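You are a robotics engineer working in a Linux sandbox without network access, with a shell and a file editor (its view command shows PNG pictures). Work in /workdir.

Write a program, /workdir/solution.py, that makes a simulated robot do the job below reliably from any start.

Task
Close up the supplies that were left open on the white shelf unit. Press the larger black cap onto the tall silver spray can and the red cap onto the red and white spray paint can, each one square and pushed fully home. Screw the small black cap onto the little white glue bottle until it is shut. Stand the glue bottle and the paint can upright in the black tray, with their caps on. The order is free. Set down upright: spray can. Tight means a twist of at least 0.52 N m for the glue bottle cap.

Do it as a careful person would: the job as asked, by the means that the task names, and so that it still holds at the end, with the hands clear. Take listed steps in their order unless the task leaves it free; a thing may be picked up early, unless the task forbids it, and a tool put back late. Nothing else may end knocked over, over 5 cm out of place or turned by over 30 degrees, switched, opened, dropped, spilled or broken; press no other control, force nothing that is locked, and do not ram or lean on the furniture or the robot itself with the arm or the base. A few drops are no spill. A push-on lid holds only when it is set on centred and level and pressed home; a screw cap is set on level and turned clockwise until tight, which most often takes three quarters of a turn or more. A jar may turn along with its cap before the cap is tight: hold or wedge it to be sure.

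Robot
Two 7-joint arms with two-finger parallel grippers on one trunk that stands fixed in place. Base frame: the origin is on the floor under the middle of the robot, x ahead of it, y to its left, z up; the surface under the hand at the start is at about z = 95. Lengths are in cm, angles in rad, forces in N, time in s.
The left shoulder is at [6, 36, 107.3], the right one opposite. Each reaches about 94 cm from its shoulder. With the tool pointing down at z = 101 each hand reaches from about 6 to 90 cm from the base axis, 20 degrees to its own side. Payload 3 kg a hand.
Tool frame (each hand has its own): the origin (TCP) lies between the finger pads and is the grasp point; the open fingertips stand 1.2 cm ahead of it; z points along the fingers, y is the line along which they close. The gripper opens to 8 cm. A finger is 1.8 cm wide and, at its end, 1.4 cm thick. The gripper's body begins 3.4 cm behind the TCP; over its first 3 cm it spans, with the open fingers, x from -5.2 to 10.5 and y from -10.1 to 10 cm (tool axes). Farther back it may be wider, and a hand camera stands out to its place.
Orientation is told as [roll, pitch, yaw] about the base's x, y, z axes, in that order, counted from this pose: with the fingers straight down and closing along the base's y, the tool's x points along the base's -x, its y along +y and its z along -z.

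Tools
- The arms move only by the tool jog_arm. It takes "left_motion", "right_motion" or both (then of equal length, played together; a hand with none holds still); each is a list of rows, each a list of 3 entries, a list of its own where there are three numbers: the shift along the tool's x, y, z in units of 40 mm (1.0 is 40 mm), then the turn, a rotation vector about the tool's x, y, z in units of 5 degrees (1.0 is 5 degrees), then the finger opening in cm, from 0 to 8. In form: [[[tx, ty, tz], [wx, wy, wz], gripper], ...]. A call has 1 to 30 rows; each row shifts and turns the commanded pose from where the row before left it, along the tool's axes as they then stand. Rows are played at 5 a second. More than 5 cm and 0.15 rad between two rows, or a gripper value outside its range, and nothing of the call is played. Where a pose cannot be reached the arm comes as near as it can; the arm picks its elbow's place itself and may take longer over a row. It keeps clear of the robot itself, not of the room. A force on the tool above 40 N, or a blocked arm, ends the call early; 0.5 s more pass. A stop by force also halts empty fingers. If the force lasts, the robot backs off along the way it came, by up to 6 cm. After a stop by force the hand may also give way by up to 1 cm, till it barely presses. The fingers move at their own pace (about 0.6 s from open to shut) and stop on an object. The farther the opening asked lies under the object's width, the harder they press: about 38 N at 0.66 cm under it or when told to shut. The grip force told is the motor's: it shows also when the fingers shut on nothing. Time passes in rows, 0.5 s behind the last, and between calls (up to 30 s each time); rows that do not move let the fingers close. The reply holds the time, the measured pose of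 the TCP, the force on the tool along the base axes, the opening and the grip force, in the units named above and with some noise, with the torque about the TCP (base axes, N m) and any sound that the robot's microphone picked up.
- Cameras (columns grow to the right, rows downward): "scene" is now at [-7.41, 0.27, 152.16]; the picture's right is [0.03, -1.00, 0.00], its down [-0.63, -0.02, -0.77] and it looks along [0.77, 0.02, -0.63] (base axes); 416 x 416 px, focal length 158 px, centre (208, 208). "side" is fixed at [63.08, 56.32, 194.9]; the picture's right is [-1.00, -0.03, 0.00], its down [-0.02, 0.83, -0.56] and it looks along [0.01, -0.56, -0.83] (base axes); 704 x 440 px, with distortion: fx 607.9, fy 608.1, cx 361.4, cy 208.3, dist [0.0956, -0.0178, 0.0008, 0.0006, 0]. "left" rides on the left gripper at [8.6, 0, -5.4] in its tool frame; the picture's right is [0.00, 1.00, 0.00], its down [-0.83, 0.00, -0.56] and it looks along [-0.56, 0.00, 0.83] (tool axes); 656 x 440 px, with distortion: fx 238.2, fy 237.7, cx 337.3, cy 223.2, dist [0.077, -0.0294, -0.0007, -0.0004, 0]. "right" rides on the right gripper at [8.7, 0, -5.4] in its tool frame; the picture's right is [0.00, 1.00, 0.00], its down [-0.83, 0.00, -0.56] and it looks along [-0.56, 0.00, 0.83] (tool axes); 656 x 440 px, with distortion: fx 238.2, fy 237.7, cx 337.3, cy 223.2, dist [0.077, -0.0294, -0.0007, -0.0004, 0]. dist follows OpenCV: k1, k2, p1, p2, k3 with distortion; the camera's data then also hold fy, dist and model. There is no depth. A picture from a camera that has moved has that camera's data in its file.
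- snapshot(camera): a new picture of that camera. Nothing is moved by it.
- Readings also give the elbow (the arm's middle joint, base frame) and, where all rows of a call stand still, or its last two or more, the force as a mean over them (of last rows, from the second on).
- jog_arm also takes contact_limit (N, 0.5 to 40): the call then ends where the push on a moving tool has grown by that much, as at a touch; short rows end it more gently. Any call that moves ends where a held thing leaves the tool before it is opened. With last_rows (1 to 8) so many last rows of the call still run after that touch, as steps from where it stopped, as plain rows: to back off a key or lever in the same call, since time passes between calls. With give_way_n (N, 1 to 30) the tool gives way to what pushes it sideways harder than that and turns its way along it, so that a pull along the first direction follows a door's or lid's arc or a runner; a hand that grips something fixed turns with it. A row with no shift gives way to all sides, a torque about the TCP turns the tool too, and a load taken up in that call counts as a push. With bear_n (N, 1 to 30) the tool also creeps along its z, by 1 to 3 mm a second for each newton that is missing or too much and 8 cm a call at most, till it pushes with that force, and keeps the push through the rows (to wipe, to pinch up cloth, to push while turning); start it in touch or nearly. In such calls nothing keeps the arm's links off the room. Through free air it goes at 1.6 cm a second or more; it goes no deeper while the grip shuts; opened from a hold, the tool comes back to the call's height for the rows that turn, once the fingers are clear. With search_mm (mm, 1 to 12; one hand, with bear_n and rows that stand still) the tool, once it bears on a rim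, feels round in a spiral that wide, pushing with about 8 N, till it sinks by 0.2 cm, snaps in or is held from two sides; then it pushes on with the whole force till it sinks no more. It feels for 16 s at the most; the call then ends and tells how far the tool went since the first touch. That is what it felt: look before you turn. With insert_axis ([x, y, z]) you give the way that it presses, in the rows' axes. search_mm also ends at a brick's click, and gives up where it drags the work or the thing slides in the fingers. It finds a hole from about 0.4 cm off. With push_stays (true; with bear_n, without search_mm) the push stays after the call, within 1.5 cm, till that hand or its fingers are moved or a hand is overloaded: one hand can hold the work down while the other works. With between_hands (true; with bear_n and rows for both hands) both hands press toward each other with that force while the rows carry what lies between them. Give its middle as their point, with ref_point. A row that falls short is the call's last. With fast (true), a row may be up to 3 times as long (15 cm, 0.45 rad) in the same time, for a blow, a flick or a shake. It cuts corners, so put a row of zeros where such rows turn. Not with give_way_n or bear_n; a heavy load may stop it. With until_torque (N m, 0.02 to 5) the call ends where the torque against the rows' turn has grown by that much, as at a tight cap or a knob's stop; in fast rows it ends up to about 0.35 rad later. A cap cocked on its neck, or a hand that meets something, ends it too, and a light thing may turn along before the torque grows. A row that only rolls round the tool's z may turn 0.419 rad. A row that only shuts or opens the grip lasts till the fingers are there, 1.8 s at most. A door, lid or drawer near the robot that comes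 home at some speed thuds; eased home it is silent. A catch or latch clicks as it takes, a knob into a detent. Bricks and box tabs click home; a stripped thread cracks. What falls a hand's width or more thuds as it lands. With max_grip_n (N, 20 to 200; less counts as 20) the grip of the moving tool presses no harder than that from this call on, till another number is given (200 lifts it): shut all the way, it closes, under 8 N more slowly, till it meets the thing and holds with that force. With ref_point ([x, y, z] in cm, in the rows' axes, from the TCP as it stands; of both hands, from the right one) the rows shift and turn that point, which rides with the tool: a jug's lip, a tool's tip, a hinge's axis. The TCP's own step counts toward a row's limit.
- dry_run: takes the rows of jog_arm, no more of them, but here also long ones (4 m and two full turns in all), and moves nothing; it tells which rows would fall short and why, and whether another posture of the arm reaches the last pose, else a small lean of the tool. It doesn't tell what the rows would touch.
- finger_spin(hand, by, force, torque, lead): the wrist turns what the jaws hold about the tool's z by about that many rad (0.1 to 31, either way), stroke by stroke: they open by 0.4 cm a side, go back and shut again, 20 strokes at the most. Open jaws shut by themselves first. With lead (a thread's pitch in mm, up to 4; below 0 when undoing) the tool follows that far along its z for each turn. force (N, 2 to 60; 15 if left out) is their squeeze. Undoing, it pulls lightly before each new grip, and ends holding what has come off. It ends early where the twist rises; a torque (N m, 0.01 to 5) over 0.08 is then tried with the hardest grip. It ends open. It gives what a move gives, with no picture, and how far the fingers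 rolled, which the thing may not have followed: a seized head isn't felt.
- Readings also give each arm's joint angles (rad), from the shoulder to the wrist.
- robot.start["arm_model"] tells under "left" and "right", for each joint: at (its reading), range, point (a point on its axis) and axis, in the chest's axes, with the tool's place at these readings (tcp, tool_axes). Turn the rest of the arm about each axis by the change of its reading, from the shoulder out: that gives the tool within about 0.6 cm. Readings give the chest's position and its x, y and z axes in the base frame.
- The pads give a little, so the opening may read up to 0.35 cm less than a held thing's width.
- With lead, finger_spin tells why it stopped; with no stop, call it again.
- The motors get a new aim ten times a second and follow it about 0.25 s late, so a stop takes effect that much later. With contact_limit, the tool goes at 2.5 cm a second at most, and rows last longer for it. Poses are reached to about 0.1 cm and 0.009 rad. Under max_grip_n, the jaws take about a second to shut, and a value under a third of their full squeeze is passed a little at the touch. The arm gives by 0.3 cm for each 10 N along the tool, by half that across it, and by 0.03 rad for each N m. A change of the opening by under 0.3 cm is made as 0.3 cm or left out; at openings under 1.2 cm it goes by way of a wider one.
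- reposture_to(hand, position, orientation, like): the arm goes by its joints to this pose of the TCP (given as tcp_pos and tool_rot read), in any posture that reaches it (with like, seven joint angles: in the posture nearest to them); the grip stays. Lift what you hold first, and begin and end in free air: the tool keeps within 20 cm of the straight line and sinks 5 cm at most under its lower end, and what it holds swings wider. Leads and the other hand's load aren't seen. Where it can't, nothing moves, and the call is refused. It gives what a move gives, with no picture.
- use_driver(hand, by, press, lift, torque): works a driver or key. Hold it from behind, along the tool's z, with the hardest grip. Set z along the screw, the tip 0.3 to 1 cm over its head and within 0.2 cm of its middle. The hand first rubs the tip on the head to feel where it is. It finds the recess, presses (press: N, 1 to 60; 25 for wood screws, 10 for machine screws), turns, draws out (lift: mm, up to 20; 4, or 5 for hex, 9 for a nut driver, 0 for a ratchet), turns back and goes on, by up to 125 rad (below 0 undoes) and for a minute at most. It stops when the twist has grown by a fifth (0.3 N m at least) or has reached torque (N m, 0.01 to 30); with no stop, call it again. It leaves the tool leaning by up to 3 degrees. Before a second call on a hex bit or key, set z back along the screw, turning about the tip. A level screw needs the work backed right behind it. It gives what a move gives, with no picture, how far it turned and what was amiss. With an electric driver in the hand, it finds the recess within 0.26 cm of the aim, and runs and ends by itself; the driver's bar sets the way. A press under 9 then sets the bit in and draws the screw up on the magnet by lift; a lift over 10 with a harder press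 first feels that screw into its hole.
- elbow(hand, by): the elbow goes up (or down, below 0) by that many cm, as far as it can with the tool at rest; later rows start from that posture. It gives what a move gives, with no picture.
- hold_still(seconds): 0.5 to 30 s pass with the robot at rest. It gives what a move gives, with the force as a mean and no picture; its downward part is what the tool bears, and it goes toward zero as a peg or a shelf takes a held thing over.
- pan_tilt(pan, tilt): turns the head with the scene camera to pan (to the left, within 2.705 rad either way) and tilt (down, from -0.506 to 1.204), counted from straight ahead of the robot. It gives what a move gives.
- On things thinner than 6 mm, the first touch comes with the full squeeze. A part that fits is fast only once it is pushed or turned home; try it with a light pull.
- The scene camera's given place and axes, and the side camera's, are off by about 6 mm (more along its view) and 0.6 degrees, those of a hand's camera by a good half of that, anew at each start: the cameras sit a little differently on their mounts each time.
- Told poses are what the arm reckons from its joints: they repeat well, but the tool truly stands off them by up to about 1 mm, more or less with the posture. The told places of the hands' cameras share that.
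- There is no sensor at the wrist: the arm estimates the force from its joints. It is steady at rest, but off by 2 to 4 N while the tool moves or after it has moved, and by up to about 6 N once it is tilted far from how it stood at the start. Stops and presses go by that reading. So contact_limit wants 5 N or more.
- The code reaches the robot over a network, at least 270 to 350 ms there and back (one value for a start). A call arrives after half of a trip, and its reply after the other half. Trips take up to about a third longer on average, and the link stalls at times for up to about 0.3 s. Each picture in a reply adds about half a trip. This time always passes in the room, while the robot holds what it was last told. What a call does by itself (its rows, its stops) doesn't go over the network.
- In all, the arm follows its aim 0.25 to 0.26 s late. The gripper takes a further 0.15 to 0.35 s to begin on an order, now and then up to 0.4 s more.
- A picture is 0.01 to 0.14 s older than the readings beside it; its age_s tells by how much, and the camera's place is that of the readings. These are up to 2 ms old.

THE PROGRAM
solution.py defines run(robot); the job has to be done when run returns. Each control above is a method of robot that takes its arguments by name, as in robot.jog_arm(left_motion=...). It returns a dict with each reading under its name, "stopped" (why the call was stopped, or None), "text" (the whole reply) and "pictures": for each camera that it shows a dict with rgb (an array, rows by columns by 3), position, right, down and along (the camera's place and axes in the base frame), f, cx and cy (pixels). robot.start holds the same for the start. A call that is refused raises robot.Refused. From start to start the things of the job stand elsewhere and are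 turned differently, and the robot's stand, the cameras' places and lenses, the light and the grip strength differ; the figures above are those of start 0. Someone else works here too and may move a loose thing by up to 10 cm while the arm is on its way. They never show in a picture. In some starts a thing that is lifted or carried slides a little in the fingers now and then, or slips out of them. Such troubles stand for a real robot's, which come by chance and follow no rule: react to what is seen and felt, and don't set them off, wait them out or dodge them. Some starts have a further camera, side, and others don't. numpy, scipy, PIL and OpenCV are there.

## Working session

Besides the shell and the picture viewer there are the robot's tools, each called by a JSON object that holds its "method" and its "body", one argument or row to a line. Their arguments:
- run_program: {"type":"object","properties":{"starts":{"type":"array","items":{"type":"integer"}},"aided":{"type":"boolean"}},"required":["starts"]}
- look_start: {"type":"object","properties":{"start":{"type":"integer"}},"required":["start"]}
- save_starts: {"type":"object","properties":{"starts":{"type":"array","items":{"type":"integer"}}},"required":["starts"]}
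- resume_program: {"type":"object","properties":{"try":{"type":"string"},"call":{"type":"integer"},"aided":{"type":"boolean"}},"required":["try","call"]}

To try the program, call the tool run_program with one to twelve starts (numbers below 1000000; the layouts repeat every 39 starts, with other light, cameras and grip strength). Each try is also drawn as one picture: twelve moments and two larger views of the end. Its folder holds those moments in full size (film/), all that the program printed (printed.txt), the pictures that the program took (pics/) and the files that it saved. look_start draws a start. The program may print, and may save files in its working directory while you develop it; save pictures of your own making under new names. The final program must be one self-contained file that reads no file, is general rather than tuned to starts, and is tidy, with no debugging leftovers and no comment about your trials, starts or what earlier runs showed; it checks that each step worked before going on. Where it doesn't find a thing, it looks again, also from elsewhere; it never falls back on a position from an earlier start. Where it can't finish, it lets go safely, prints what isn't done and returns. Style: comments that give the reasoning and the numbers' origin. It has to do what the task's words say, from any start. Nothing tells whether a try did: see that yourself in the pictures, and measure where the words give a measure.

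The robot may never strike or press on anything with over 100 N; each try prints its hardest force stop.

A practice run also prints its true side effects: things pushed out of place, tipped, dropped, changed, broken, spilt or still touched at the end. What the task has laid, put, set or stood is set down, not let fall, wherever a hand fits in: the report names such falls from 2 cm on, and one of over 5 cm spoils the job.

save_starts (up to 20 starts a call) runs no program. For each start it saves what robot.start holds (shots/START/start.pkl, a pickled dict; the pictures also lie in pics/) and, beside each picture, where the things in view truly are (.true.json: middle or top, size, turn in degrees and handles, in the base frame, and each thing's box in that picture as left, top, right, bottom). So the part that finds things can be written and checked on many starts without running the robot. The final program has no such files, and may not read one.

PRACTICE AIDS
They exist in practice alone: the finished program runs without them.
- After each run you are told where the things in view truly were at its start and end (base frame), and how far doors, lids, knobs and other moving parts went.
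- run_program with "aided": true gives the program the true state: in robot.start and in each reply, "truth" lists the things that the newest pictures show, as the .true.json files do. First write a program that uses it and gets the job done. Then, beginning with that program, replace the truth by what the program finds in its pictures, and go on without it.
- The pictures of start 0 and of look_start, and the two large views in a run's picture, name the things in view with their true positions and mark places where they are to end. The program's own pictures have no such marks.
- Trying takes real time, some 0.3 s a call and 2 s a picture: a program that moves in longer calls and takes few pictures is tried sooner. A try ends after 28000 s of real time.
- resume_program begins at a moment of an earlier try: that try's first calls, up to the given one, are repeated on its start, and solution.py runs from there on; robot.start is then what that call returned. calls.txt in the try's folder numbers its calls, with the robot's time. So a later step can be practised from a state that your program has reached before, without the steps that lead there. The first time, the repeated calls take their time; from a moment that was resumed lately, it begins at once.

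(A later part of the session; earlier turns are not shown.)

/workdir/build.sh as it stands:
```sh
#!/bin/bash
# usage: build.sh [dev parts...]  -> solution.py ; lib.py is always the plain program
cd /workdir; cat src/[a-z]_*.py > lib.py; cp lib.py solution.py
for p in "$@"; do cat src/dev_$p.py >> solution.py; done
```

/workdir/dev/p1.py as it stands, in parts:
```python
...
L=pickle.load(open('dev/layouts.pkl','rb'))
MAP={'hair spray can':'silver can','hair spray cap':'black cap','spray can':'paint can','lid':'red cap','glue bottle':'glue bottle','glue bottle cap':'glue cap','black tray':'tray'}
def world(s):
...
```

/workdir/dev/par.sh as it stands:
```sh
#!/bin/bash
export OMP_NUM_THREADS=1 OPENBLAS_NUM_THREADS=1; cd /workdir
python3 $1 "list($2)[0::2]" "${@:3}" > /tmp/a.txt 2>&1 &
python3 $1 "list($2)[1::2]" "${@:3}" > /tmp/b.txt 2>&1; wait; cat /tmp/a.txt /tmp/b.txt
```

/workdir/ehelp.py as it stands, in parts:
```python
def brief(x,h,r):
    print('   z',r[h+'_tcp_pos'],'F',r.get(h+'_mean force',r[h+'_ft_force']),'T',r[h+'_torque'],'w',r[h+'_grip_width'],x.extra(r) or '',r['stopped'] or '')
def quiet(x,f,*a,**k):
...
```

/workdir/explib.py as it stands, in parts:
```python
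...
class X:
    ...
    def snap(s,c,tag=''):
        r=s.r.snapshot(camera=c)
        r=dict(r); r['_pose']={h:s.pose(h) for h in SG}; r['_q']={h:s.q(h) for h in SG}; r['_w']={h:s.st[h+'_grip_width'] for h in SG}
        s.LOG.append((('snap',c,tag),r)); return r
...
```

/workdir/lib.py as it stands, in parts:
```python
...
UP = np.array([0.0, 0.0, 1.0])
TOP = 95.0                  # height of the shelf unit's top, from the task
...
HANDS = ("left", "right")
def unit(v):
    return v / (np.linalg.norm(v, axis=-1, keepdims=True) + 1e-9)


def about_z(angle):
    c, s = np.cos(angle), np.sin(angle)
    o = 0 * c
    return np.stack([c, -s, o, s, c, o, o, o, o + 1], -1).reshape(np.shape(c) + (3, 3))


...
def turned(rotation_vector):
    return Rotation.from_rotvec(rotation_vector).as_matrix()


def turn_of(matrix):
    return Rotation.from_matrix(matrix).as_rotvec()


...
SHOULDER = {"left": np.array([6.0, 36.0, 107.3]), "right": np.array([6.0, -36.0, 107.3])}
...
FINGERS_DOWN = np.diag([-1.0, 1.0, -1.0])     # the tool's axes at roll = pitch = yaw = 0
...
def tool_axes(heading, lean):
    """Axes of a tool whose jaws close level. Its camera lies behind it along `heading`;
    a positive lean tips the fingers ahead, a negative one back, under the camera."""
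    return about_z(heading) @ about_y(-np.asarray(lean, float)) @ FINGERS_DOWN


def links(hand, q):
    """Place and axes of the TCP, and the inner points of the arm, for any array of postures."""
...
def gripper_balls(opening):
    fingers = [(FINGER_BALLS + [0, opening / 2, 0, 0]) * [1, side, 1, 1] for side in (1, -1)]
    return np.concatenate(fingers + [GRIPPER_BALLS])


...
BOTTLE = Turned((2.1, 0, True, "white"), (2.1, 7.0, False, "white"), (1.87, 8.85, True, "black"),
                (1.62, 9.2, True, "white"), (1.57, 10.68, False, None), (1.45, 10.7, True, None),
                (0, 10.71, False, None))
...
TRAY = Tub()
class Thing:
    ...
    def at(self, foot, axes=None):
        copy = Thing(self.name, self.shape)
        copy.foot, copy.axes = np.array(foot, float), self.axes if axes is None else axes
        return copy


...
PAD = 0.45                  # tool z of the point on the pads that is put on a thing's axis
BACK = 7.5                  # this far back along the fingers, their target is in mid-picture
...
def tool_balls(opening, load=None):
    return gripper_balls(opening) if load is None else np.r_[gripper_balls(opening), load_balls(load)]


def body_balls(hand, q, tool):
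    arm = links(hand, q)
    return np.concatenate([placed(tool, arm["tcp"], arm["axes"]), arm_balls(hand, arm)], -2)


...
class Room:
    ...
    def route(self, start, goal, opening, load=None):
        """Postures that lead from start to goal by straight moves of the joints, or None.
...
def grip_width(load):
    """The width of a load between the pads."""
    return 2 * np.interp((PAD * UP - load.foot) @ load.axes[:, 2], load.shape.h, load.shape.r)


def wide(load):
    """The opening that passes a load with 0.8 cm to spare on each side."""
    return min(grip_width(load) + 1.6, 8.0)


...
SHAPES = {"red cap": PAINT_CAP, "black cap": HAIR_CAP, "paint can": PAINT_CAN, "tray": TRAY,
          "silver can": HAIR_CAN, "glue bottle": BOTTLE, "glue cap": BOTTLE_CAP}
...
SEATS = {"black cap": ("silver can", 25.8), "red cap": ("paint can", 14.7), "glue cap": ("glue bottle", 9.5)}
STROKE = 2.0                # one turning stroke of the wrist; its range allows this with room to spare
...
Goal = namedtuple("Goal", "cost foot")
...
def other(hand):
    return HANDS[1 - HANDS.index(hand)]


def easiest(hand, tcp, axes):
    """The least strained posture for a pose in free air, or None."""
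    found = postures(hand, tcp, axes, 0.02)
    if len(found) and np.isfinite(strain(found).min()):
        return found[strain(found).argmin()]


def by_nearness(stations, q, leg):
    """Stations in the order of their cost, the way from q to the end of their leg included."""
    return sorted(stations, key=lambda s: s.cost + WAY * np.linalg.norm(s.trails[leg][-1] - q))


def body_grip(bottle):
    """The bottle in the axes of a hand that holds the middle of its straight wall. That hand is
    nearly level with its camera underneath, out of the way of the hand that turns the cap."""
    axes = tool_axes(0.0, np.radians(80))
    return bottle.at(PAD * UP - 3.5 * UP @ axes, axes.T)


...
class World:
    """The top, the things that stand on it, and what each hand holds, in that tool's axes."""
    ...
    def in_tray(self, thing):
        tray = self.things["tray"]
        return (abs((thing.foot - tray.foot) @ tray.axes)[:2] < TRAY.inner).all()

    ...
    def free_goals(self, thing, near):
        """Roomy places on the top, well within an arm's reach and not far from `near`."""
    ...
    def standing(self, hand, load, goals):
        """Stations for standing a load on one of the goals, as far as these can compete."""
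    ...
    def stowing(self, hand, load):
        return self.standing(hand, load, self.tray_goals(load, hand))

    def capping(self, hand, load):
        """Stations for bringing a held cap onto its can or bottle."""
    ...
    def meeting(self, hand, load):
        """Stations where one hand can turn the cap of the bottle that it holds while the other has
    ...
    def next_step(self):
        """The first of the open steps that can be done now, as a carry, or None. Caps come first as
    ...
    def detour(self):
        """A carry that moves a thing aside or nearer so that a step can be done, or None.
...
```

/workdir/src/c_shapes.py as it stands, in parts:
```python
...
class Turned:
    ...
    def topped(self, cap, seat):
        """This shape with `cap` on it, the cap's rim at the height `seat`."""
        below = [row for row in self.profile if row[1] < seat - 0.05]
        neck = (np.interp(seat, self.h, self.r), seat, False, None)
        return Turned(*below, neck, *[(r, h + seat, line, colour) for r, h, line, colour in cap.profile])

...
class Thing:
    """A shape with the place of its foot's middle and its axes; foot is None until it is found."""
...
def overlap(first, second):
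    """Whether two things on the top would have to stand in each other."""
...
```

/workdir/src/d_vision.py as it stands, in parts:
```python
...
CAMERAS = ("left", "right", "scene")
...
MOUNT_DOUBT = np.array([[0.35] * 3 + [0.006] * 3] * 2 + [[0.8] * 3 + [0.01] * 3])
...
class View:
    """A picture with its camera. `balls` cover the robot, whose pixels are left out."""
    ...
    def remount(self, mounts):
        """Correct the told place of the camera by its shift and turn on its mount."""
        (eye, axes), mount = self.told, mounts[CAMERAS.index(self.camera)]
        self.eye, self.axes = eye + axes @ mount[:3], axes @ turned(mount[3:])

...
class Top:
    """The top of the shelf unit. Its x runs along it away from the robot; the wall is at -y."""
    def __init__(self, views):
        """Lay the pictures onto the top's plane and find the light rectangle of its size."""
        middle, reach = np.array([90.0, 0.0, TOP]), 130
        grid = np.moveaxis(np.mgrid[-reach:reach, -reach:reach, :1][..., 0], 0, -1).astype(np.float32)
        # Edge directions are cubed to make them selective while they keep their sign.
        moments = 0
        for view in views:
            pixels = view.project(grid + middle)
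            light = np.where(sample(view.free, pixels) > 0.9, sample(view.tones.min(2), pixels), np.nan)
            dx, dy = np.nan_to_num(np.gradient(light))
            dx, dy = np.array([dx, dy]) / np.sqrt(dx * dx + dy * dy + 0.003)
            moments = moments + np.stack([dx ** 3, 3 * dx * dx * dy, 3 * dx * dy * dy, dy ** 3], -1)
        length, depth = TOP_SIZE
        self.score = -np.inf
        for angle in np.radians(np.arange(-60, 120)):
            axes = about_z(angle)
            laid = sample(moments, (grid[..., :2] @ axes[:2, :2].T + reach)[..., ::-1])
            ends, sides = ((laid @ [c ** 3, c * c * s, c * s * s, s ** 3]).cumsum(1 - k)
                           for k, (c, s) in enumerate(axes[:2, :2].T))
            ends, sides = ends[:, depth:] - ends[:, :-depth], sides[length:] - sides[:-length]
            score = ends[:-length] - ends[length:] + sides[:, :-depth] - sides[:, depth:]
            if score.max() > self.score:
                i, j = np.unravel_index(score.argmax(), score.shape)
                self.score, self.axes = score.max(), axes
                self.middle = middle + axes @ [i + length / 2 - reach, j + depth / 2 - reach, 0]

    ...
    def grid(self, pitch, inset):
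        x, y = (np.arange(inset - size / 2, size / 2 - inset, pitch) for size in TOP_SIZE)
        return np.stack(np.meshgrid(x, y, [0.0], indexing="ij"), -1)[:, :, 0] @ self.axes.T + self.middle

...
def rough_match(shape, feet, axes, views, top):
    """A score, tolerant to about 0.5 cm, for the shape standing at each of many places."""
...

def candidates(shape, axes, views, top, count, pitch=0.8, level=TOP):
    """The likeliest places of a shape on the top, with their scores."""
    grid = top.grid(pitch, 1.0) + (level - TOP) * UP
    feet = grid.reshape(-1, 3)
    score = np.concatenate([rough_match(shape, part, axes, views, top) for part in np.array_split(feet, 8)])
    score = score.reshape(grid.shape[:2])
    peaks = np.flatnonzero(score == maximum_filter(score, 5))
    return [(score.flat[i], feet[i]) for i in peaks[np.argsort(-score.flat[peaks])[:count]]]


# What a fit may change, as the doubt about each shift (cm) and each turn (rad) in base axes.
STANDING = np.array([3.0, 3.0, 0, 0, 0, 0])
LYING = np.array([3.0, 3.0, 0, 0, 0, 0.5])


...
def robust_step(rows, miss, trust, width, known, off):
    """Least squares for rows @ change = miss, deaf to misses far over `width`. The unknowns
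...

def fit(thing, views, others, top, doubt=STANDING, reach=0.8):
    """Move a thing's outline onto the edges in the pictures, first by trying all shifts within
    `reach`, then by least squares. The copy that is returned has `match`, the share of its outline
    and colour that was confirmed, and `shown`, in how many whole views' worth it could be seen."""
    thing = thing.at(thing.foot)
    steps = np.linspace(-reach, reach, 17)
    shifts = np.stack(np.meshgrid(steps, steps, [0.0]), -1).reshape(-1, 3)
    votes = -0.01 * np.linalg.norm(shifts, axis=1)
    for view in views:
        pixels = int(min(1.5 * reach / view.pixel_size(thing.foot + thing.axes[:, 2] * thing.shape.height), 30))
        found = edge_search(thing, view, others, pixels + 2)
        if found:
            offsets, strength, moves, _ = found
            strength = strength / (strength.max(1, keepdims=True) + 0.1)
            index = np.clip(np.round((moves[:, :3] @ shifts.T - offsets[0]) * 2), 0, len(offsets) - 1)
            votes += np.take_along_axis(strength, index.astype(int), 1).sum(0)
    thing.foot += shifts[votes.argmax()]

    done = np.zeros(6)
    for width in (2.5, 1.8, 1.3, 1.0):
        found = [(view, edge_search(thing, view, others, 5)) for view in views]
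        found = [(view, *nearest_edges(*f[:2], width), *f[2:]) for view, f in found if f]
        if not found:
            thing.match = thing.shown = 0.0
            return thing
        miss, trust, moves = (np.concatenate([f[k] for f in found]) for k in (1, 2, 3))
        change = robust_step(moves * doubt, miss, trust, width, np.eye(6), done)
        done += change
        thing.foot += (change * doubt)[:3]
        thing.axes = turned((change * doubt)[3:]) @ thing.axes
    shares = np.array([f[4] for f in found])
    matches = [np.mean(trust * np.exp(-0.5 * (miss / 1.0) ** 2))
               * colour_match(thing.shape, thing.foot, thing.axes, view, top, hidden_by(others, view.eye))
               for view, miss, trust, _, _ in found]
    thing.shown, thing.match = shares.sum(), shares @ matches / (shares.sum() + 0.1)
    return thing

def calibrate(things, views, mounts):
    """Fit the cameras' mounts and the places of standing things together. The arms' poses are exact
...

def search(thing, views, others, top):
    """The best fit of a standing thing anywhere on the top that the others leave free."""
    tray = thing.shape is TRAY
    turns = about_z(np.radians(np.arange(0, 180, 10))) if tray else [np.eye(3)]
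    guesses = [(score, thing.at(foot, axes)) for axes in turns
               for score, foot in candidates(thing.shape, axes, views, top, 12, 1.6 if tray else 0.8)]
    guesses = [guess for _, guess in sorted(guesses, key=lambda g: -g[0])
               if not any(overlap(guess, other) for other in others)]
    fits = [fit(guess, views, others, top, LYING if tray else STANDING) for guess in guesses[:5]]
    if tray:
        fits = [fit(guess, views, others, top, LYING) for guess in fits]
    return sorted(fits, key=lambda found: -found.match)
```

```bash
cd /workdir && python3 - <<'E'
p='/workdir/src/d_vision.py'; s=open(p).read()
s=s.replace('''# What a fit may change, as the doubt about each shift (cm) and each turn (rad) in base axes.
STANDING = np.array([3.0, 3.0, 0, 0, 0, 0])
LYING = np.array([3.0, 3.0, 0, 0, 0, 0.5])
''','''def freedom(shifts, turns=(), pivot=(0, 0, 0)):
    """What a fit may change, one row for each shift (cm) and each turn (rad) about a point that
    lies at `pivot` from the foot. A row's length is the doubt about it."""
    return np.array([[*shift, 0, 0, 0] for shift in shifts] + [[*np.cross(pivot, turn), *turn] for turn in turns])


def on_the_top(shape):
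    return freedom(3 * np.eye(3)[:2], [0.5 * UP] if shape is TRAY else [])
''')
s=s.replace('''def fit(thing, views, others, top, doubt=STANDING, reach=0.8):
    """Move a thing's outline onto the edges in the pictures, first by trying all shifts within
    `reach`, then''','''def fit(thing, views, others, top, doubt=None, reach=0.8):
    """Move a thing's outline onto the edges in the pictures, first by trying its first two shifts
    within `reach`, then''')
s=s.replace('''    thing = thing.at(thing.foot)
    steps = np.linspace(-reach, reach, 17)
    shifts = np.stack(np.meshgrid(steps, steps, [0.0]), -1).reshape(-1, 3)
''','''    thing, doubt = thing.at(thing.foot), on_the_top(thing.shape) if doubt is None else doubt
    steps = np.linspace(-reach, reach, 17)
    shifts = np.stack(np.meshgrid(steps, steps), -1).reshape(-1, 2) @ unit(doubt[:2, :3])
''')
s=s.replace("    done = np.zeros(6)\n    for width in (2.5, 1.8","    done = np.zeros(len(doubt))\n    for width in (2.5, 1.8")
s=s.replace('''robust_step(moves * doubt, miss, trust, width, np.eye(6), done)''','''robust_step(moves @ doubt.T, miss, trust, width, np.eye(len(doubt)), done)''')
s=s.replace("(change * doubt)","(change @ doubt)")
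s=s.replace('''    feet = grid.reshape(-1, 3)
    score = np.concatenate([rough_match(shape, part, axes, views, top) for part in np.array_split(feet, 8)])
    score = score.reshape(grid.shape[:2])
    peaks = np.flatnonzero(score == maximum_filter(score, 5))
''','''    feet, score = grid.reshape(-1, 3), np.zeros(grid.shape[:2])
    # Nothing of the job can be farther from a shoulder than an arm's reach and the thing's own size.
    near = np.flatnonzero(cdist(feet, list(SHOULDER.values())).min(1) < 92 + shape.radius)
    for part in np.array_split(near, 6):
        score.flat[part] = rough_match(shape, feet[part], axes, views, top)
    peaks = np.flatnonzero((score == maximum_filter(score, 5)) & (score > 0))
''')
s=s.replace("def candidates(shape, axes, views, top, count, pitch=0.8, level=TOP):","def candidates(shape, axes, views, top, count, pitch):").replace("top.grid(pitch, 1.0) + (level - TOP) * UP","top.grid(pitch, 1.0)")
a=s.index('def search(')
s=s[:a]+'''def search(thing, views, others, top):
    """The best fit of a standing thing anywhere on the top that the others leave free, or None."""
    tray = thing.shape is TRAY
    turns = about_z(np.radians(np.arange(0, 180, 10))) if tray else [np.eye(3)]
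    guesses = [(score, thing.at(foot, axes)) for axes in turns
               for score, foot in candidates(thing.shape, axes, views, top, 12, 1.6 if tray else 0.8)]
    guesses = [guess for guess in sorted(guesses, key=lambda guess: -guess[0])
               if not any(overlap(guess[1], other) for other in others)]
    best, best_score = None, 0
    for rough, guess in guesses[:5]:
        for _ in range(3 if tray else 1):       # the tray's turn is only guessed to 5 degrees
            guess = fit(guess, views, others, top)
        score = rough * guess.match * guess.shown / (guess.shown + 1)
        if score > best_score:
            best, best_score = guess, score
    return best


'''
open(p,'w').write(s)
E
cat > src/g_body.py <<'E'
# ---------------------------------------------------------------------------------------------
# The robot's controls
# ---------------------------------------------------------------------------------------------

GIVE = 0.03                 # cm that the arm gives for each newton along the tool


class Surprise(Exception):
    """Something is not as it was expected to be, so the job has to look again and plan anew."""


class Body:
    """The robot's controls, with its latest readings and the corrections of its cameras."""

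    def __init__(self, robot):
        self.robot, self.readings = robot, dict(robot.start)
        self.opening = {hand: min(self.width(hand), 8.0) for hand in HANDS}     # as last asked
        self.mounts = np.zeros(MOUNT_DOUBT.shape)

    def call(self, control, **arguments):
        try:
            reply = getattr(self.robot, control)(**arguments)
        except self.robot.Refused as refusal:
            raise Surprise(f"{control} was refused: {refusal}") from refusal
        self.readings.update(reply)
        return reply

    def reading(self, hand, name):
        return np.array(self.readings[f"{hand}_{name}"], float)

    def pose(self, hand):
        return (self.reading(hand, "tcp_pos"),
                Rotation.from_euler("xyz", self.reading(hand, "tool_rot")).as_matrix() @ FINGERS_DOWN)

    def posture(self, hand):
        return self.reading(hand, "joint angles")

    def width(self, hand):
        return float(self.reading(hand, "grip_width"))

    def view(self, camera, reply=None):
        """A new picture, or the one in a reply, with the arms masked out."""
        reply = reply or self.call("snapshot", camera=camera)
        balls = [body_balls(hand, self.posture(hand), gripper_balls(self.width(hand))) for hand in HANDS]
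        view = View(camera, reply["pictures"][camera], np.concatenate(balls))
        view.remount(self.mounts)
        return view

    def jog(self, hand, shift=(0, 0, 0), turn=(0, 0, 0), pace=1.2, rest=0, **options):
        """Shift the tool along base axes, `pace` cm a row, while turning it about its own; then rest
        for some rows. The rows add to the pose last commanded, so a push that is there stays."""
        shift, turn = np.array(shift, float) @ self.pose(hand)[1], np.array(turn, float)
        count = int(np.ceil(max(np.linalg.norm(shift) / pace, np.linalg.norm(turn) / 0.1)))
        rows = [(shift @ turned(turn * k / count) / count, turn / count) for k in range(count)]
        rows = [[(s / 4).tolist(), (np.degrees(t) / 5).tolist(), self.opening[hand]]
                for s, t in rows + [(np.zeros(3), np.zeros(3))] * rest]
        reply = {"stopped": None}
        while rows and not reply["stopped"]:
            reply, rows = self.call("jog_arm", **{f"{hand}_motion": rows[:30]}, **options), rows[30:]
        return reply

    def glide(self, hand, tcp, axes, exact=False, **options):
        """Go straight to a pose through free air; if it is to be exact, take out what is left over."""
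        for attempt in range(3 if exact else 1):
            here, now = self.pose(hand)
            if attempt and np.linalg.norm(tcp - here) < 0.05:
                break
            stopped = self.jog(hand, tcp - here, turn_of(now.T @ axes), **options)["stopped"]
            if stopped or np.linalg.norm(tcp - self.pose(hand)[0]) > 1.0:
                raise Surprise(f"the {hand} hand did not get through: {stopped or 'it fell short'}")

    def swing(self, hand, q):
        """Go to a posture by the joints."""
        arm = links(hand, q)
        with warnings.catch_warnings():
            warnings.simplefilter("ignore")     # a level tool has many sets of angles, and any will do
            angles = Rotation.from_matrix(arm["axes"] @ FINGERS_DOWN).as_euler("xyz")
        reply = self.call("reposture_to", hand=hand, position=arm["tcp"].tolist(), orientation=angles.tolist(),
                          like=q.tolist())
        if reply["stopped"] or abs(self.posture(hand) - q).max() > 0.25:
            raise Surprise(f"the {hand} arm did not get through: {reply['stopped'] or 'it fell short'}")

    def fingers(self, hand, opening, squeeze=200):
        """Set the opening, or with 0 shut the fingers with that squeeze. Gives the width reached."""
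        self.opening[hand] = float(opening)
        self.jog(hand, rest=3, max_grip_n=squeeze)
        return self.width(hand)


E
cat > src/h_job.py <<'E'
# ---------------------------------------------------------------------------------------------
# The job
# ---------------------------------------------------------------------------------------------

SEEN = 0.25                 # a fit of a thing that is there scores 0.4 to 0.9, of bare ground under 0.15
VEIL = 30.0                 # the silver can with its cap, which is the tallest thing of the job
TIGHT = 0.68                # N m: the task's 0.52 and twice the noise of a torque reading


class Job:
    def __init__(self, robot):
        self.body = Body(robot)
        self.first_views = [self.body.view(camera, robot.start) for camera in CAMERAS]
        self.world = World(Top(self.first_views))
        self.missing = {}           # things that have to be searched for
        self.errand = None          # where a thing that is only being moved aside has to go

    # ----- getting about -----

    def room(self, hand, veil=0.0):
        peer = other(hand)
        balls = body_balls(peer, self.body.posture(peer), tool_balls(self.body.width(peer), self.world.load[peer]))
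        return self.world.room(hand, balls=balls, veil=veil)

    def travel(self, hand, goal, veil=0.0):
        """Take the arm to a posture by a free way; False if there is none."""
        body = self.body
        if abs(body.posture(hand) - goal).max() < 0.03:
            return True
        path = self.room(hand, veil).route(body.posture(hand), goal, body.width(hand), self.world.load[hand])
        for start, end in zip(path or [], (path or [])[1:]):
            # In short pieces the tool stays within the bounds that reposture_to sets itself.
            for q in np.linspace(start, end, int(abs(end - start).max() / 0.7) + 2)[1:]:
                body.swing(hand, q)
                self.check_hold(hand)
        return path is not None

    def park(self, hand, veil=0.0):
        if not self.travel(hand, self.world.parking[hand], veil):
            raise Surprise(f"the {hand} arm has no free way back")

    def visit(self, hand, stations, leg):
        """Go to the end of that leg of the best station that can be got to, and give the station."""
        for station in by_nearness(stations, self.body.posture(hand), leg)[:12:2]:
            if self.travel(hand, station.trails[leg][-1]):
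                return station

    def check_hold(self, hand):
        load = self.world.load[hand]
        if load and self.body.width(hand) < grip_width(load) - 1.5:
            raise Surprise(f"the {load.name} has left the {hand} hand")

    def held(self, hand):
        """The hand's load in base axes."""
        (tcp, axes), load = self.body.pose(hand), self.world.load[hand]
        return load.at(tcp + axes @ load.foot, axes @ load.axes)

    def pose_for(self, hand, load, foot):
        """The pose nearest to the present one at which a load stands upright on `foot`."""
        axes = self.body.pose(hand)[1]
        axes = turned(np.cross(axes @ load.axes[:, 2], UP)) @ axes
        return foot - axes @ load.foot, axes

    # ----- seeing -----

    def around(self, name):
        """Everything that could hide the named thing."""
        things = list(self.world.things.values()) + [self.held(hand) for hand in HANDS if self.world.load[hand]]
        return [thing for thing in things if thing.name != name]

    def vantages(self, hand, along):
        """Postures from which a hand's camera sees the top around a point `along` its length: two
        aslant from either side and two from straight above, all higher than the tallest thing."""
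        top = self.world.top
        way = (top.middle + along * top.axes[:, 0] - SHOULDER[hand]) * [1, 1, 0]
        heading, distance = np.arctan2(way[1], way[0]), np.clip(np.linalg.norm(way) - 12, 45, 60)
        for ahead, aside, turn, lean in ((-4, -12, 50, 0), (8, 8, 180, -35), (-10, -8, 180, -35), (-4, 12, -50, 0)):
            tcp = SHOULDER[hand] * [1, 1, 0] + about_z(heading) @ [distance + ahead, aside, TOP + VEIL + 9]
            q = easiest(hand, tcp, tool_axes(heading + np.radians(turn), np.radians(lean)))
            if q is not None:
                yield q

    def tour(self, hands, along):
        views = []
        for hand in hands:
            self.park(other(hand), VEIL)
            views += [self.body.view(hand) for q in self.vantages(hand, along) if self.travel(hand, q, VEIL)]
            self.park(hand, VEIL)
        return views + [self.body.view("scene")]

    def detect(self, views, least):
        """Search the pictures for the missing things."""
        for name in [name for name in SHAPES if name in self.missing]:
            found = search(self.missing[name], views, self.around(name), self.world.top)
            if found and found.match > least:
                self.world.things[name] = found
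                del self.missing[name]

    def survey(self):
        """Find all things and correct the cameras. Before that is done the fits are poor, so a first
        search only serves the cameras and is repeated. If things are amiss, look from elsewhere."""
        world, views = self.world, self.first_views
        for along in (-38, -52, -15):
            views = views + self.tour(HANDS, along)
            for least in (0.08, SEEN):
                world.things, self.missing = {}, {name: Thing(name, shape) for name, shape in SHAPES.items()}
                self.detect(views, least)
                round_things = [thing for thing in world.things.values() if thing.shape is not TRAY]
                self.body.mounts = calibrate(round_things, views, self.body.mounts)
            if not self.missing:
                return

    def confirm(self, name, views):
        """Measure a standing thing anew in close pictures."""
        thing = self.world.things[name]
        found = fit(thing, views, self.around(name), self.world.top)
        if found.match < SEEN:
            self.missing[name] = self.world.things.pop(name)
            raise Surprise(f"the {name} is not where it was")
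        self.world.things[name] = found
        return found

    def gauge(self, hand, view):
        """Measure how the load sits in the fingers: it may have slid on the pads or swung about them."""
        (tcp, axes), load = self.body.pose(hand), self.held(hand)
        x, y, z = axes.T
        doubt = freedom([0.3 * x, 0.3 * z, 0.1 * y], [0.03 * y], tcp + PAD * z - load.foot)
        found = fit(load, [view], self.around(load.name), self.world.top, doubt)
        if found.match > SEEN:
            self.world.load[hand] = found.at((found.foot - tcp) @ axes, axes.T @ found.axes)
        return found.match > SEEN

    # ----- handling -----

    def take(self, carry):
        _, hand, load, pick, _ = carry
        body, world, name = self.body, self.world, load.name
        self.park(other(hand))
        body.fingers(hand, wide(load))
        if not self.travel(hand, pick.trails[0][-1]):
            raise Surprise(f"there is no free way to the {name}")
        thing = self.confirm(name, [body.view(hand)])
        body.glide(hand, *self.pose_for(hand, load, thing.foot), exact=True, contact_limit=12)
        # The thin push-on caps get the gentlest squeeze that the gripper has.
        width = body.fingers(hand, 0, 20 if name in ("red cap", "black cap") else 200)
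        if not -1.3 < width - grip_width(load) < 0.5:
            raise Surprise(f"the fingers did not get the {name}")
        world.load[hand] = load
        del world.things[name]
        body.jog(hand, (TRAY.height + 1.5 if world.in_tray(thing) else 3.5) * UP, pace=0.8)
        self.check_hold(hand)

    def lower(self, hand, foot, past, enough):
        """Bring the load down on `foot` in steps of 0.15 cm, which add 5 N each once it bears, until
        `enough(push, snapped)` or until it is `past` that place. Gives the push and whether it snapped."""
        body = self.body
        tcp, axes = self.pose_for(hand, self.world.load[hand], foot)
        body.glide(hand, tcp + 0.8 * UP, axes, exact=True, pace=0.8)
        # The force reading has an offset that depends on the way the arm last moved, so go down first.
        body.jog(hand, -0.2 * UP, rest=3)
        idle, push, snapped = body.reading(hand, "mean force")[2], 0.0, False
        for _ in range(30):
            miss = tcp - body.pose(hand)[0]
            if enough(push, snapped) or miss[2] > past:
                break
            reply = body.jog(hand, [*(miss[:2] * 0.6 * (push < 2.5)), -0.15], rest=3)
            snapped |= "snap" in str(reply.get("heard"))
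            if reply["stopped"]:
                raise Surprise(f"lowering was stopped: {reply['stopped']}")
            push = body.reading(hand, "mean force")[2] - idle
        return push, snapped

    def let_go(self, hand, push=0.0):
        """Take the push off, open, and draw back along the fingers."""
        body, load = self.body, self.world.load[hand]
        if push > 4:
            body.jog(hand, GIVE * (push - 3) * UP)
        body.fingers(hand, wide(load))
        self.world.load[hand] = None
        body.jog(hand, -BACK * body.pose(hand)[1][:, 2])

    def set_down(self, hand, stations):
        """Stand the load on the foot of one of the stations; False if none can be got to."""
        body, world, name = self.body, self.world, self.world.load[hand].name
        station = self.visit(hand, stations, 1)
        if station is None:
            return False
        view = body.view(hand)
        if station.foot[2] > TOP + 0.3:
            self.confirm("tray", [view])
        self.gauge(hand, view)
        push, _ = self.lower(hand, station.foot, 1.0, lambda push, _: push > 5)
        if push < 5:
            raise Surprise(f"nothing took the weight of the {name}")
        world.things[name] = world.load[hand].at(station.foot, np.eye(3))
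        self.let_go(hand, push)
        self.confirm(name, [body.view(hand)])
        return True

    def line_up(self, hand):
        """Bring the held cap just over its can or bottle, and measure both. Gives that can, or None."""
        body, world = self.body, self.world
        name = SEATS[world.load[hand].name][0]
        if self.visit(hand, world.capping(hand, world.load[hand]), 1) is None:
            return None
        can = self.confirm(name, [body.view(hand)])
        body.glide(hand, *self.pose_for(hand, world.load[hand], can.foot + (can.shape.height + 1.0) * UP))
        self.gauge(hand, body.view(hand))
        return can

    def cap_is_on(self, can, cap):
        self.world.things[can.name] = Thing(can.name, can.shape.topped(cap.shape, SEATS[cap.name][1])).at(can.foot)

    def press_cap(self, hand):
        cap, can = self.world.load[hand], self.line_up(hand)
        if can is None:
            return False
        # Push fits take up to 25 N, and the arm stops itself at 40 N.
        push, snapped = self.lower(hand, can.foot + SEATS[cap.name][1] * UP, 0.5,
                                   lambda push, snapped: push > (20 if snapped else 30))
        if not snapped:
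            self.body.jog(hand, (can.shape.height + 2.0 - self.held(hand).foot[2] + TOP + GIVE * push) * UP, pace=0.6)
            raise Surprise(f"the {cap.name} did not snap on")
        self.cap_is_on(can, cap)
        self.let_go(hand, push)
        self.confirm(can.name, [self.body.view(hand)])
        return True

    def start_thread(self, hand):
        """Set the glue cap on the neck, turn it into the thread and lift the bottle by it."""
        body, world = self.body, self.world
        cap, bottle = world.load[hand], self.line_up(hand)
        if bottle is None:
            return False
        self.lower(hand, bottle.foot + BOTTLE.height * UP, 1.5, lambda push, _: push > 4)
        for _ in range(5):
            body.jog(hand, turn=STROKE / 5 * UP, rest=2, bear_n=10)
        if self.held(hand).foot[2] > TOP + BOTTLE.height - 0.6:
            body.jog(hand, 2.5 * UP, pace=0.6)
            raise Surprise("the glue cap did not go into the thread")
        self.cap_is_on(bottle, cap)
        (tcp, axes), bottle = body.pose(hand), world.things.pop(bottle.name)
        world.load[hand], world.started = bottle.at((bottle.foot - tcp) @ axes, axes.T), True
        body.jog(hand, 4.5 * UP, pace=0.6)
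        self.gauge(hand, body.view(hand))
        return True

    def twist(self, hand):
        """The torque against a clockwise turn of the cap, as each of the two hands feels it."""
        return np.array([self.body.reading(hand, "torque")[2], -self.body.reading(other(hand), "torque")[2]])

    def tighten(self, hand):
        """Hold the bottle in the other hand and turn the cap until both hands feel that it is tight."""
        body, world, helper = self.body, self.world, other(hand)
        station = self.visit(hand, world.meeting(hand, world.load[hand]), 0)
        if station is None:
            return False
        hold = body_grip(world.load[hand])
        body.fingers(helper, wide(hold))
        if not self.travel(helper, station.helper.trails[0][-1]):
            raise Surprise("there is no free way to the bottle for the second hand")
        self.gauge(hand, body.view(helper))
        bottle = self.held(hand)
        tcp, axes = self.pose_for(helper, hold, bottle.foot + 3.5 * (bottle.axes[:, 2] - UP))
        body.glide(helper, tcp, axes, exact=True)
        if abs(body.fingers(helper, 0) - grip_width(hold)) > 0.6:
            raise Surprise("the second hand did not get the bottle")
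        for stroke in range(5):
            body.fingers(hand, wide(world.load[hand]))
            if stroke:
                body.jog(hand, turn=-(STROKE + 0.1) * UP)
            idle = []
            for _ in range(3):
                body.jog(hand, turn=0.033 * UP, rest=2)
                idle.append(self.twist(hand))
            body.fingers(hand, 0)
            twists = []
            while len(twists) < STROKE / 0.1 and not world.tight:
                body.jog(hand, turn=0.1 * UP, rest=2)
                twists.append(self.twist(hand) - np.mean(idle, 0))
                world.tight = len(twists) > 1 and np.mean(twists[-2:], 0).min() > TIGHT
            if world.tight:
                break
        body.fingers(helper, wide(hold))
        body.jog(helper, -BACK * axes[:, 2])
        self.park(helper)
        return True

    def deliver(self, hand):
        """Do with the hand's load what the job wants done with it, or else put it down again."""
        world, load = self.world, self.world.load[hand]
        if self.errand is not None:
            goal, self.errand = Goal(0.0, self.errand), None
            done = self.set_down(hand, world.standing(hand, load, [goal]))
        elif load.name == "glue cap":
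            done = self.start_thread(hand)
        elif load.name in SEATS:
            done = self.press_cap(hand)
        elif load.name == "glue bottle" and not world.tight:
            done = world.started and self.tighten(hand)
        else:
            done = self.set_down(hand, world.stowing(hand, load))
        if not done and not self.set_down(hand, world.standing(hand, load, world.free_goals(load, self.held(hand).foot))):
            raise Surprise(f"there is no place for the {load.name}")

    def undone(self):
        world = self.world
        known = {**self.missing, **world.things}
        left = [f"the {cap} is not on" for cap in SEATS if cap in known]
        left += ["the glue cap is not tight"] * (not world.tight)
        return left + [f"the {name} is not in the tray" for name in ("glue bottle", "paint can")
                       if name not in world.things or "tray" not in world.things or not world.in_tray(world.things[name])]

    def work(self):
        world = self.world
        self.survey()
        while not self.missing:
            hand = next((hand for hand in HANDS if world.load[hand]), None)
            if hand:
                self.deliver(hand)
            elif self.undone():
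                carry = world.next_step()
                if carry is None:
                    carry = world.detour()
                    self.errand = carry.place.foot
                self.take(carry)
            else:
                break
        for hand in HANDS:
            self.park(hand)


def run(robot):
    job = Job(robot)
    try:
        job.work()
    except Surprise as surprise:
        print("Stopped:", surprise)
    print("; ".join(job.undone()) or "Done.")
E
cat > src/dev_log.py <<'E'


# ---- development logging ----
import pickle as _pk, time as _tm, traceback as _tb, sys as _sys
_MAP={'hair spray can':'silver can','hair spray cap':'black cap','spray can':'paint can','lid':'red cap','glue bottle':'glue bottle','glue bottle cap':'glue cap','black tray':'tray'}
_F=None; _LOG=[]; _TRUTH={}; _JOB=[]; _N=[0]
def _w(*a): print(*a,file=_F,flush=True)
def _r(x,n=2): return np.round(np.asarray(x,float),n).tolist()
_call=Body.call
def _c(self,control,**kw):
    _N[0]+=1
    try: r=_call(self,control,**kw)
    except Surprise as e: _w(f'#{_N[0]} REFUSED',e); raise
    hand=kw.get('hand') or next((h for h in HANDS if h+'_motion' in kw),None)
    if control=='snapshot':
        ch=[]
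        for t in r.get('truth',[]):
            n=_MAP.get(t['name'])
            if n:
                o=_TRUTH.get(n)
                if o and (np.linalg.norm(np.subtract(o['centre'],t['centre']))>.25 or abs(o['tilt']-t['tilt'])>2): ch.append(f"{n}->{t['centre']}t{t['tilt']}")
                _TRUTH[n]=t; t['at']=_N[0]
        _w(f"#{_N[0]} snap {kw['camera']}",*ch)
        w=_JOB[0].world if _JOB else None
        _LOG.append(dict(n=_N[0],camera=kw['camera'],picture=r['pictures'][kw['camera']],truth=r.get('truth'),q={h:self.posture(h) for h in HANDS},w={h:self.width(h) for h in HANDS},pose={h:self.pose(h) for h in HANDS},mounts=self.mounts.copy(),where=[f.name for f in _tb.extract_stack()[-6:-2]],
            things={t.name:(t.foot.copy(),t.axes.copy(),t.shape.height) for t in _JOB[0].around('')} if w else {}))
    elif hand:
        F=r.get(hand+'_mean force',r[hand+'_ft_force'])
        _w(f"#{_N[0]} {control[:3]} {hand[0]} t{r['time']} p{r[hand+'_tcp_pos']} F{_r(F,1)} Tz{r[hand+'_torque'][2]},{r[other(hand)+'_torque'][2]} w{r[hand+'_grip_width']},{r[hand+'_gripper_force']}",*([f"HEARD {r['heard']}"] if r.get('heard') else []),*([f"STOP {r['stopped']}"] if r['stopped'] else []))
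    return r
Body.call=_c
def _err(t):
    n=t.name; T=_TRUTH.get(n)
    if not T: return ''
    h=SHAPES[n].height if n!='silver can' else 26.3
    return f"err{_r((t.foot+t.axes[:,2]*h/2-T['centre'])*10,1)}mm tilt{np.degrees(np.arccos(min(1,t.axes[2,2]))):.1f}/{T['tilt']}"+('' if T.get('at')==_N[0] else ' (old)')
_fit=fit
def fit(*a,**k):
    f=_fit(*a,**k)
    who=_sys._getframe(1).f_code.co_name
    if who!='search': _w(f"   FIT {who} {f.name} m{f.match:.2f} s{f.shown:.2f} moved{_r((f.foot-a[0].foot)*10,1)} {_err(f)}")
    return f
def _trace(cls,name):
    f=getattr(cls,name)
    def g(self,*a,**k):
        if name=='take': c=a[0]; _w(f"== take {c.load.name} {c.hand} lean{np.degrees(np.arctan2(-c.load.axes[0,2],-c.load.axes[2,2])):.0f} cost{c.cost:.1f} to{_r(c.place.foot,1)}")
        else: _w('==',name,*[x for x in a if isinstance(x,str)])
        try: r=f(self,*a,**k)
        except Surprise as e:
            if not hasattr(e,'seen'): e.seen=1; _w('!! SURPRISE',e)
            raise
        if name in('survey','detect'):
            for t in self.world.things.values(): _w(f"   {t.name} {_r(t.foot[:2],1)} m{getattr(t,'match',0):.2f} s{getattr(t,'shown',0):.1f} {_err(t)}")
        return r
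    setattr(cls,name,g)
for _n in 'survey take set_down press_cap start_thread tighten lower let_go recover find_missing review'.split():
    if hasattr(Job,_n): _trace(Job,_n)
_init=Job.__init__
def _i(self,robot): _init(self,robot); _JOB[:]=[self]
Job.__init__=_i
_run=run
def run(robot):
    global _F
    _F=open('log.txt','w'); t=_tm.time(); _N[0]=0; _LOG.clear(); _TRUTH.clear(); _JOB.clear()
    for x in robot.start.get('truth',[]):
        if x['name'] in _MAP: _TRUTH[_MAP[x['name']]]=x
    try: _run(robot)
    except Exception: _w(_tb.format_exc()); print(_tb.format_exc()[-600:])
    finally:
        _w(f'real {_tm.time()-t:.0f}s cpu {_tm.process_time():.0f}s'); _pk.dump(dict(start=robot.start,snaps=_LOG,top=(_JOB[0].world.top.middle,_JOB[0].world.top.axes) if _JOB else None),open('log.pkl','wb'))
E
./build.sh log && python3 -c "import solution"
```

```text
(no output)
```

{"method": "run_program", "body": {
  "starts": [22],
  "aided": true
}}

```text
start 22: the program ran to its end; ended at 307 s after 149 calls; force stops 0; side effects: ledge bottle/cap is still touched; picture: runs/012_start22/film.png
truly, at the start (base frame, cm): hair spray can middle [61.6, 26.1, 108.1], turned 99.0 degrees; spray can middle [45.9, 4.5, 103.9], turned 37.0 degrees; glue bottle middle [57.3, -25.2, 100.3], turned 80.0 degrees; black tray middle [73.2, -4.2, 98.5], turned 99.0 degrees; hair spray button middle [61.6, 26.1, 122.5], slid to -0.0 (shut 0.0, open 0.4); hair spray cap middle [49.1, 18.8, 97.2], turned -45.0 degrees; lid middle [34.2, 4.0, 97.6], turned -45.0 degrees
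truly, at the end (base frame, cm): hair spray can middle [61.6, 26.1, 108.1], turned 99.0 degrees; spray can middle [45.8, 4.4, 103.9], turned 37.0 degrees; glue bottle middle [56.9, -25.6, 100.3], turned 3.0 degrees; black tray middle [73.2, -4.2, 98.5], turned 99.0 degrees; glue bottle cap middle [56.9, -25.2, 108.5], turned -175.0 degrees; lid middle [45.8, 4.4, 112.3], turned -60.0 degrees; hanging socket bar middle [52.7, 75.3, 124.5], turned -105.0 degrees; delta printer plug middle [49.9, 76.0, 115.9], turned -105.0 degrees; hair spray cap middle [61.6, 26.1, 123.0], turned -78.0 degrees; hair spray button middle [61.6, 26.1, 122.5], slid to -0.0 (shut 0.0, open 0.4); failed print middle [32.6, -51.0, 86.4], turned -45.0 degrees
truly, parts that move: hair spray button slides from 0 (shut) to 4 (open) mm: -0 at the start, -0 to -0 on the way, -0 at the end
Stopped: the glue cap did not go into the thread
the glue cap is not tight; the glue bottle is not in the tray; the paint can is not in the tray
```

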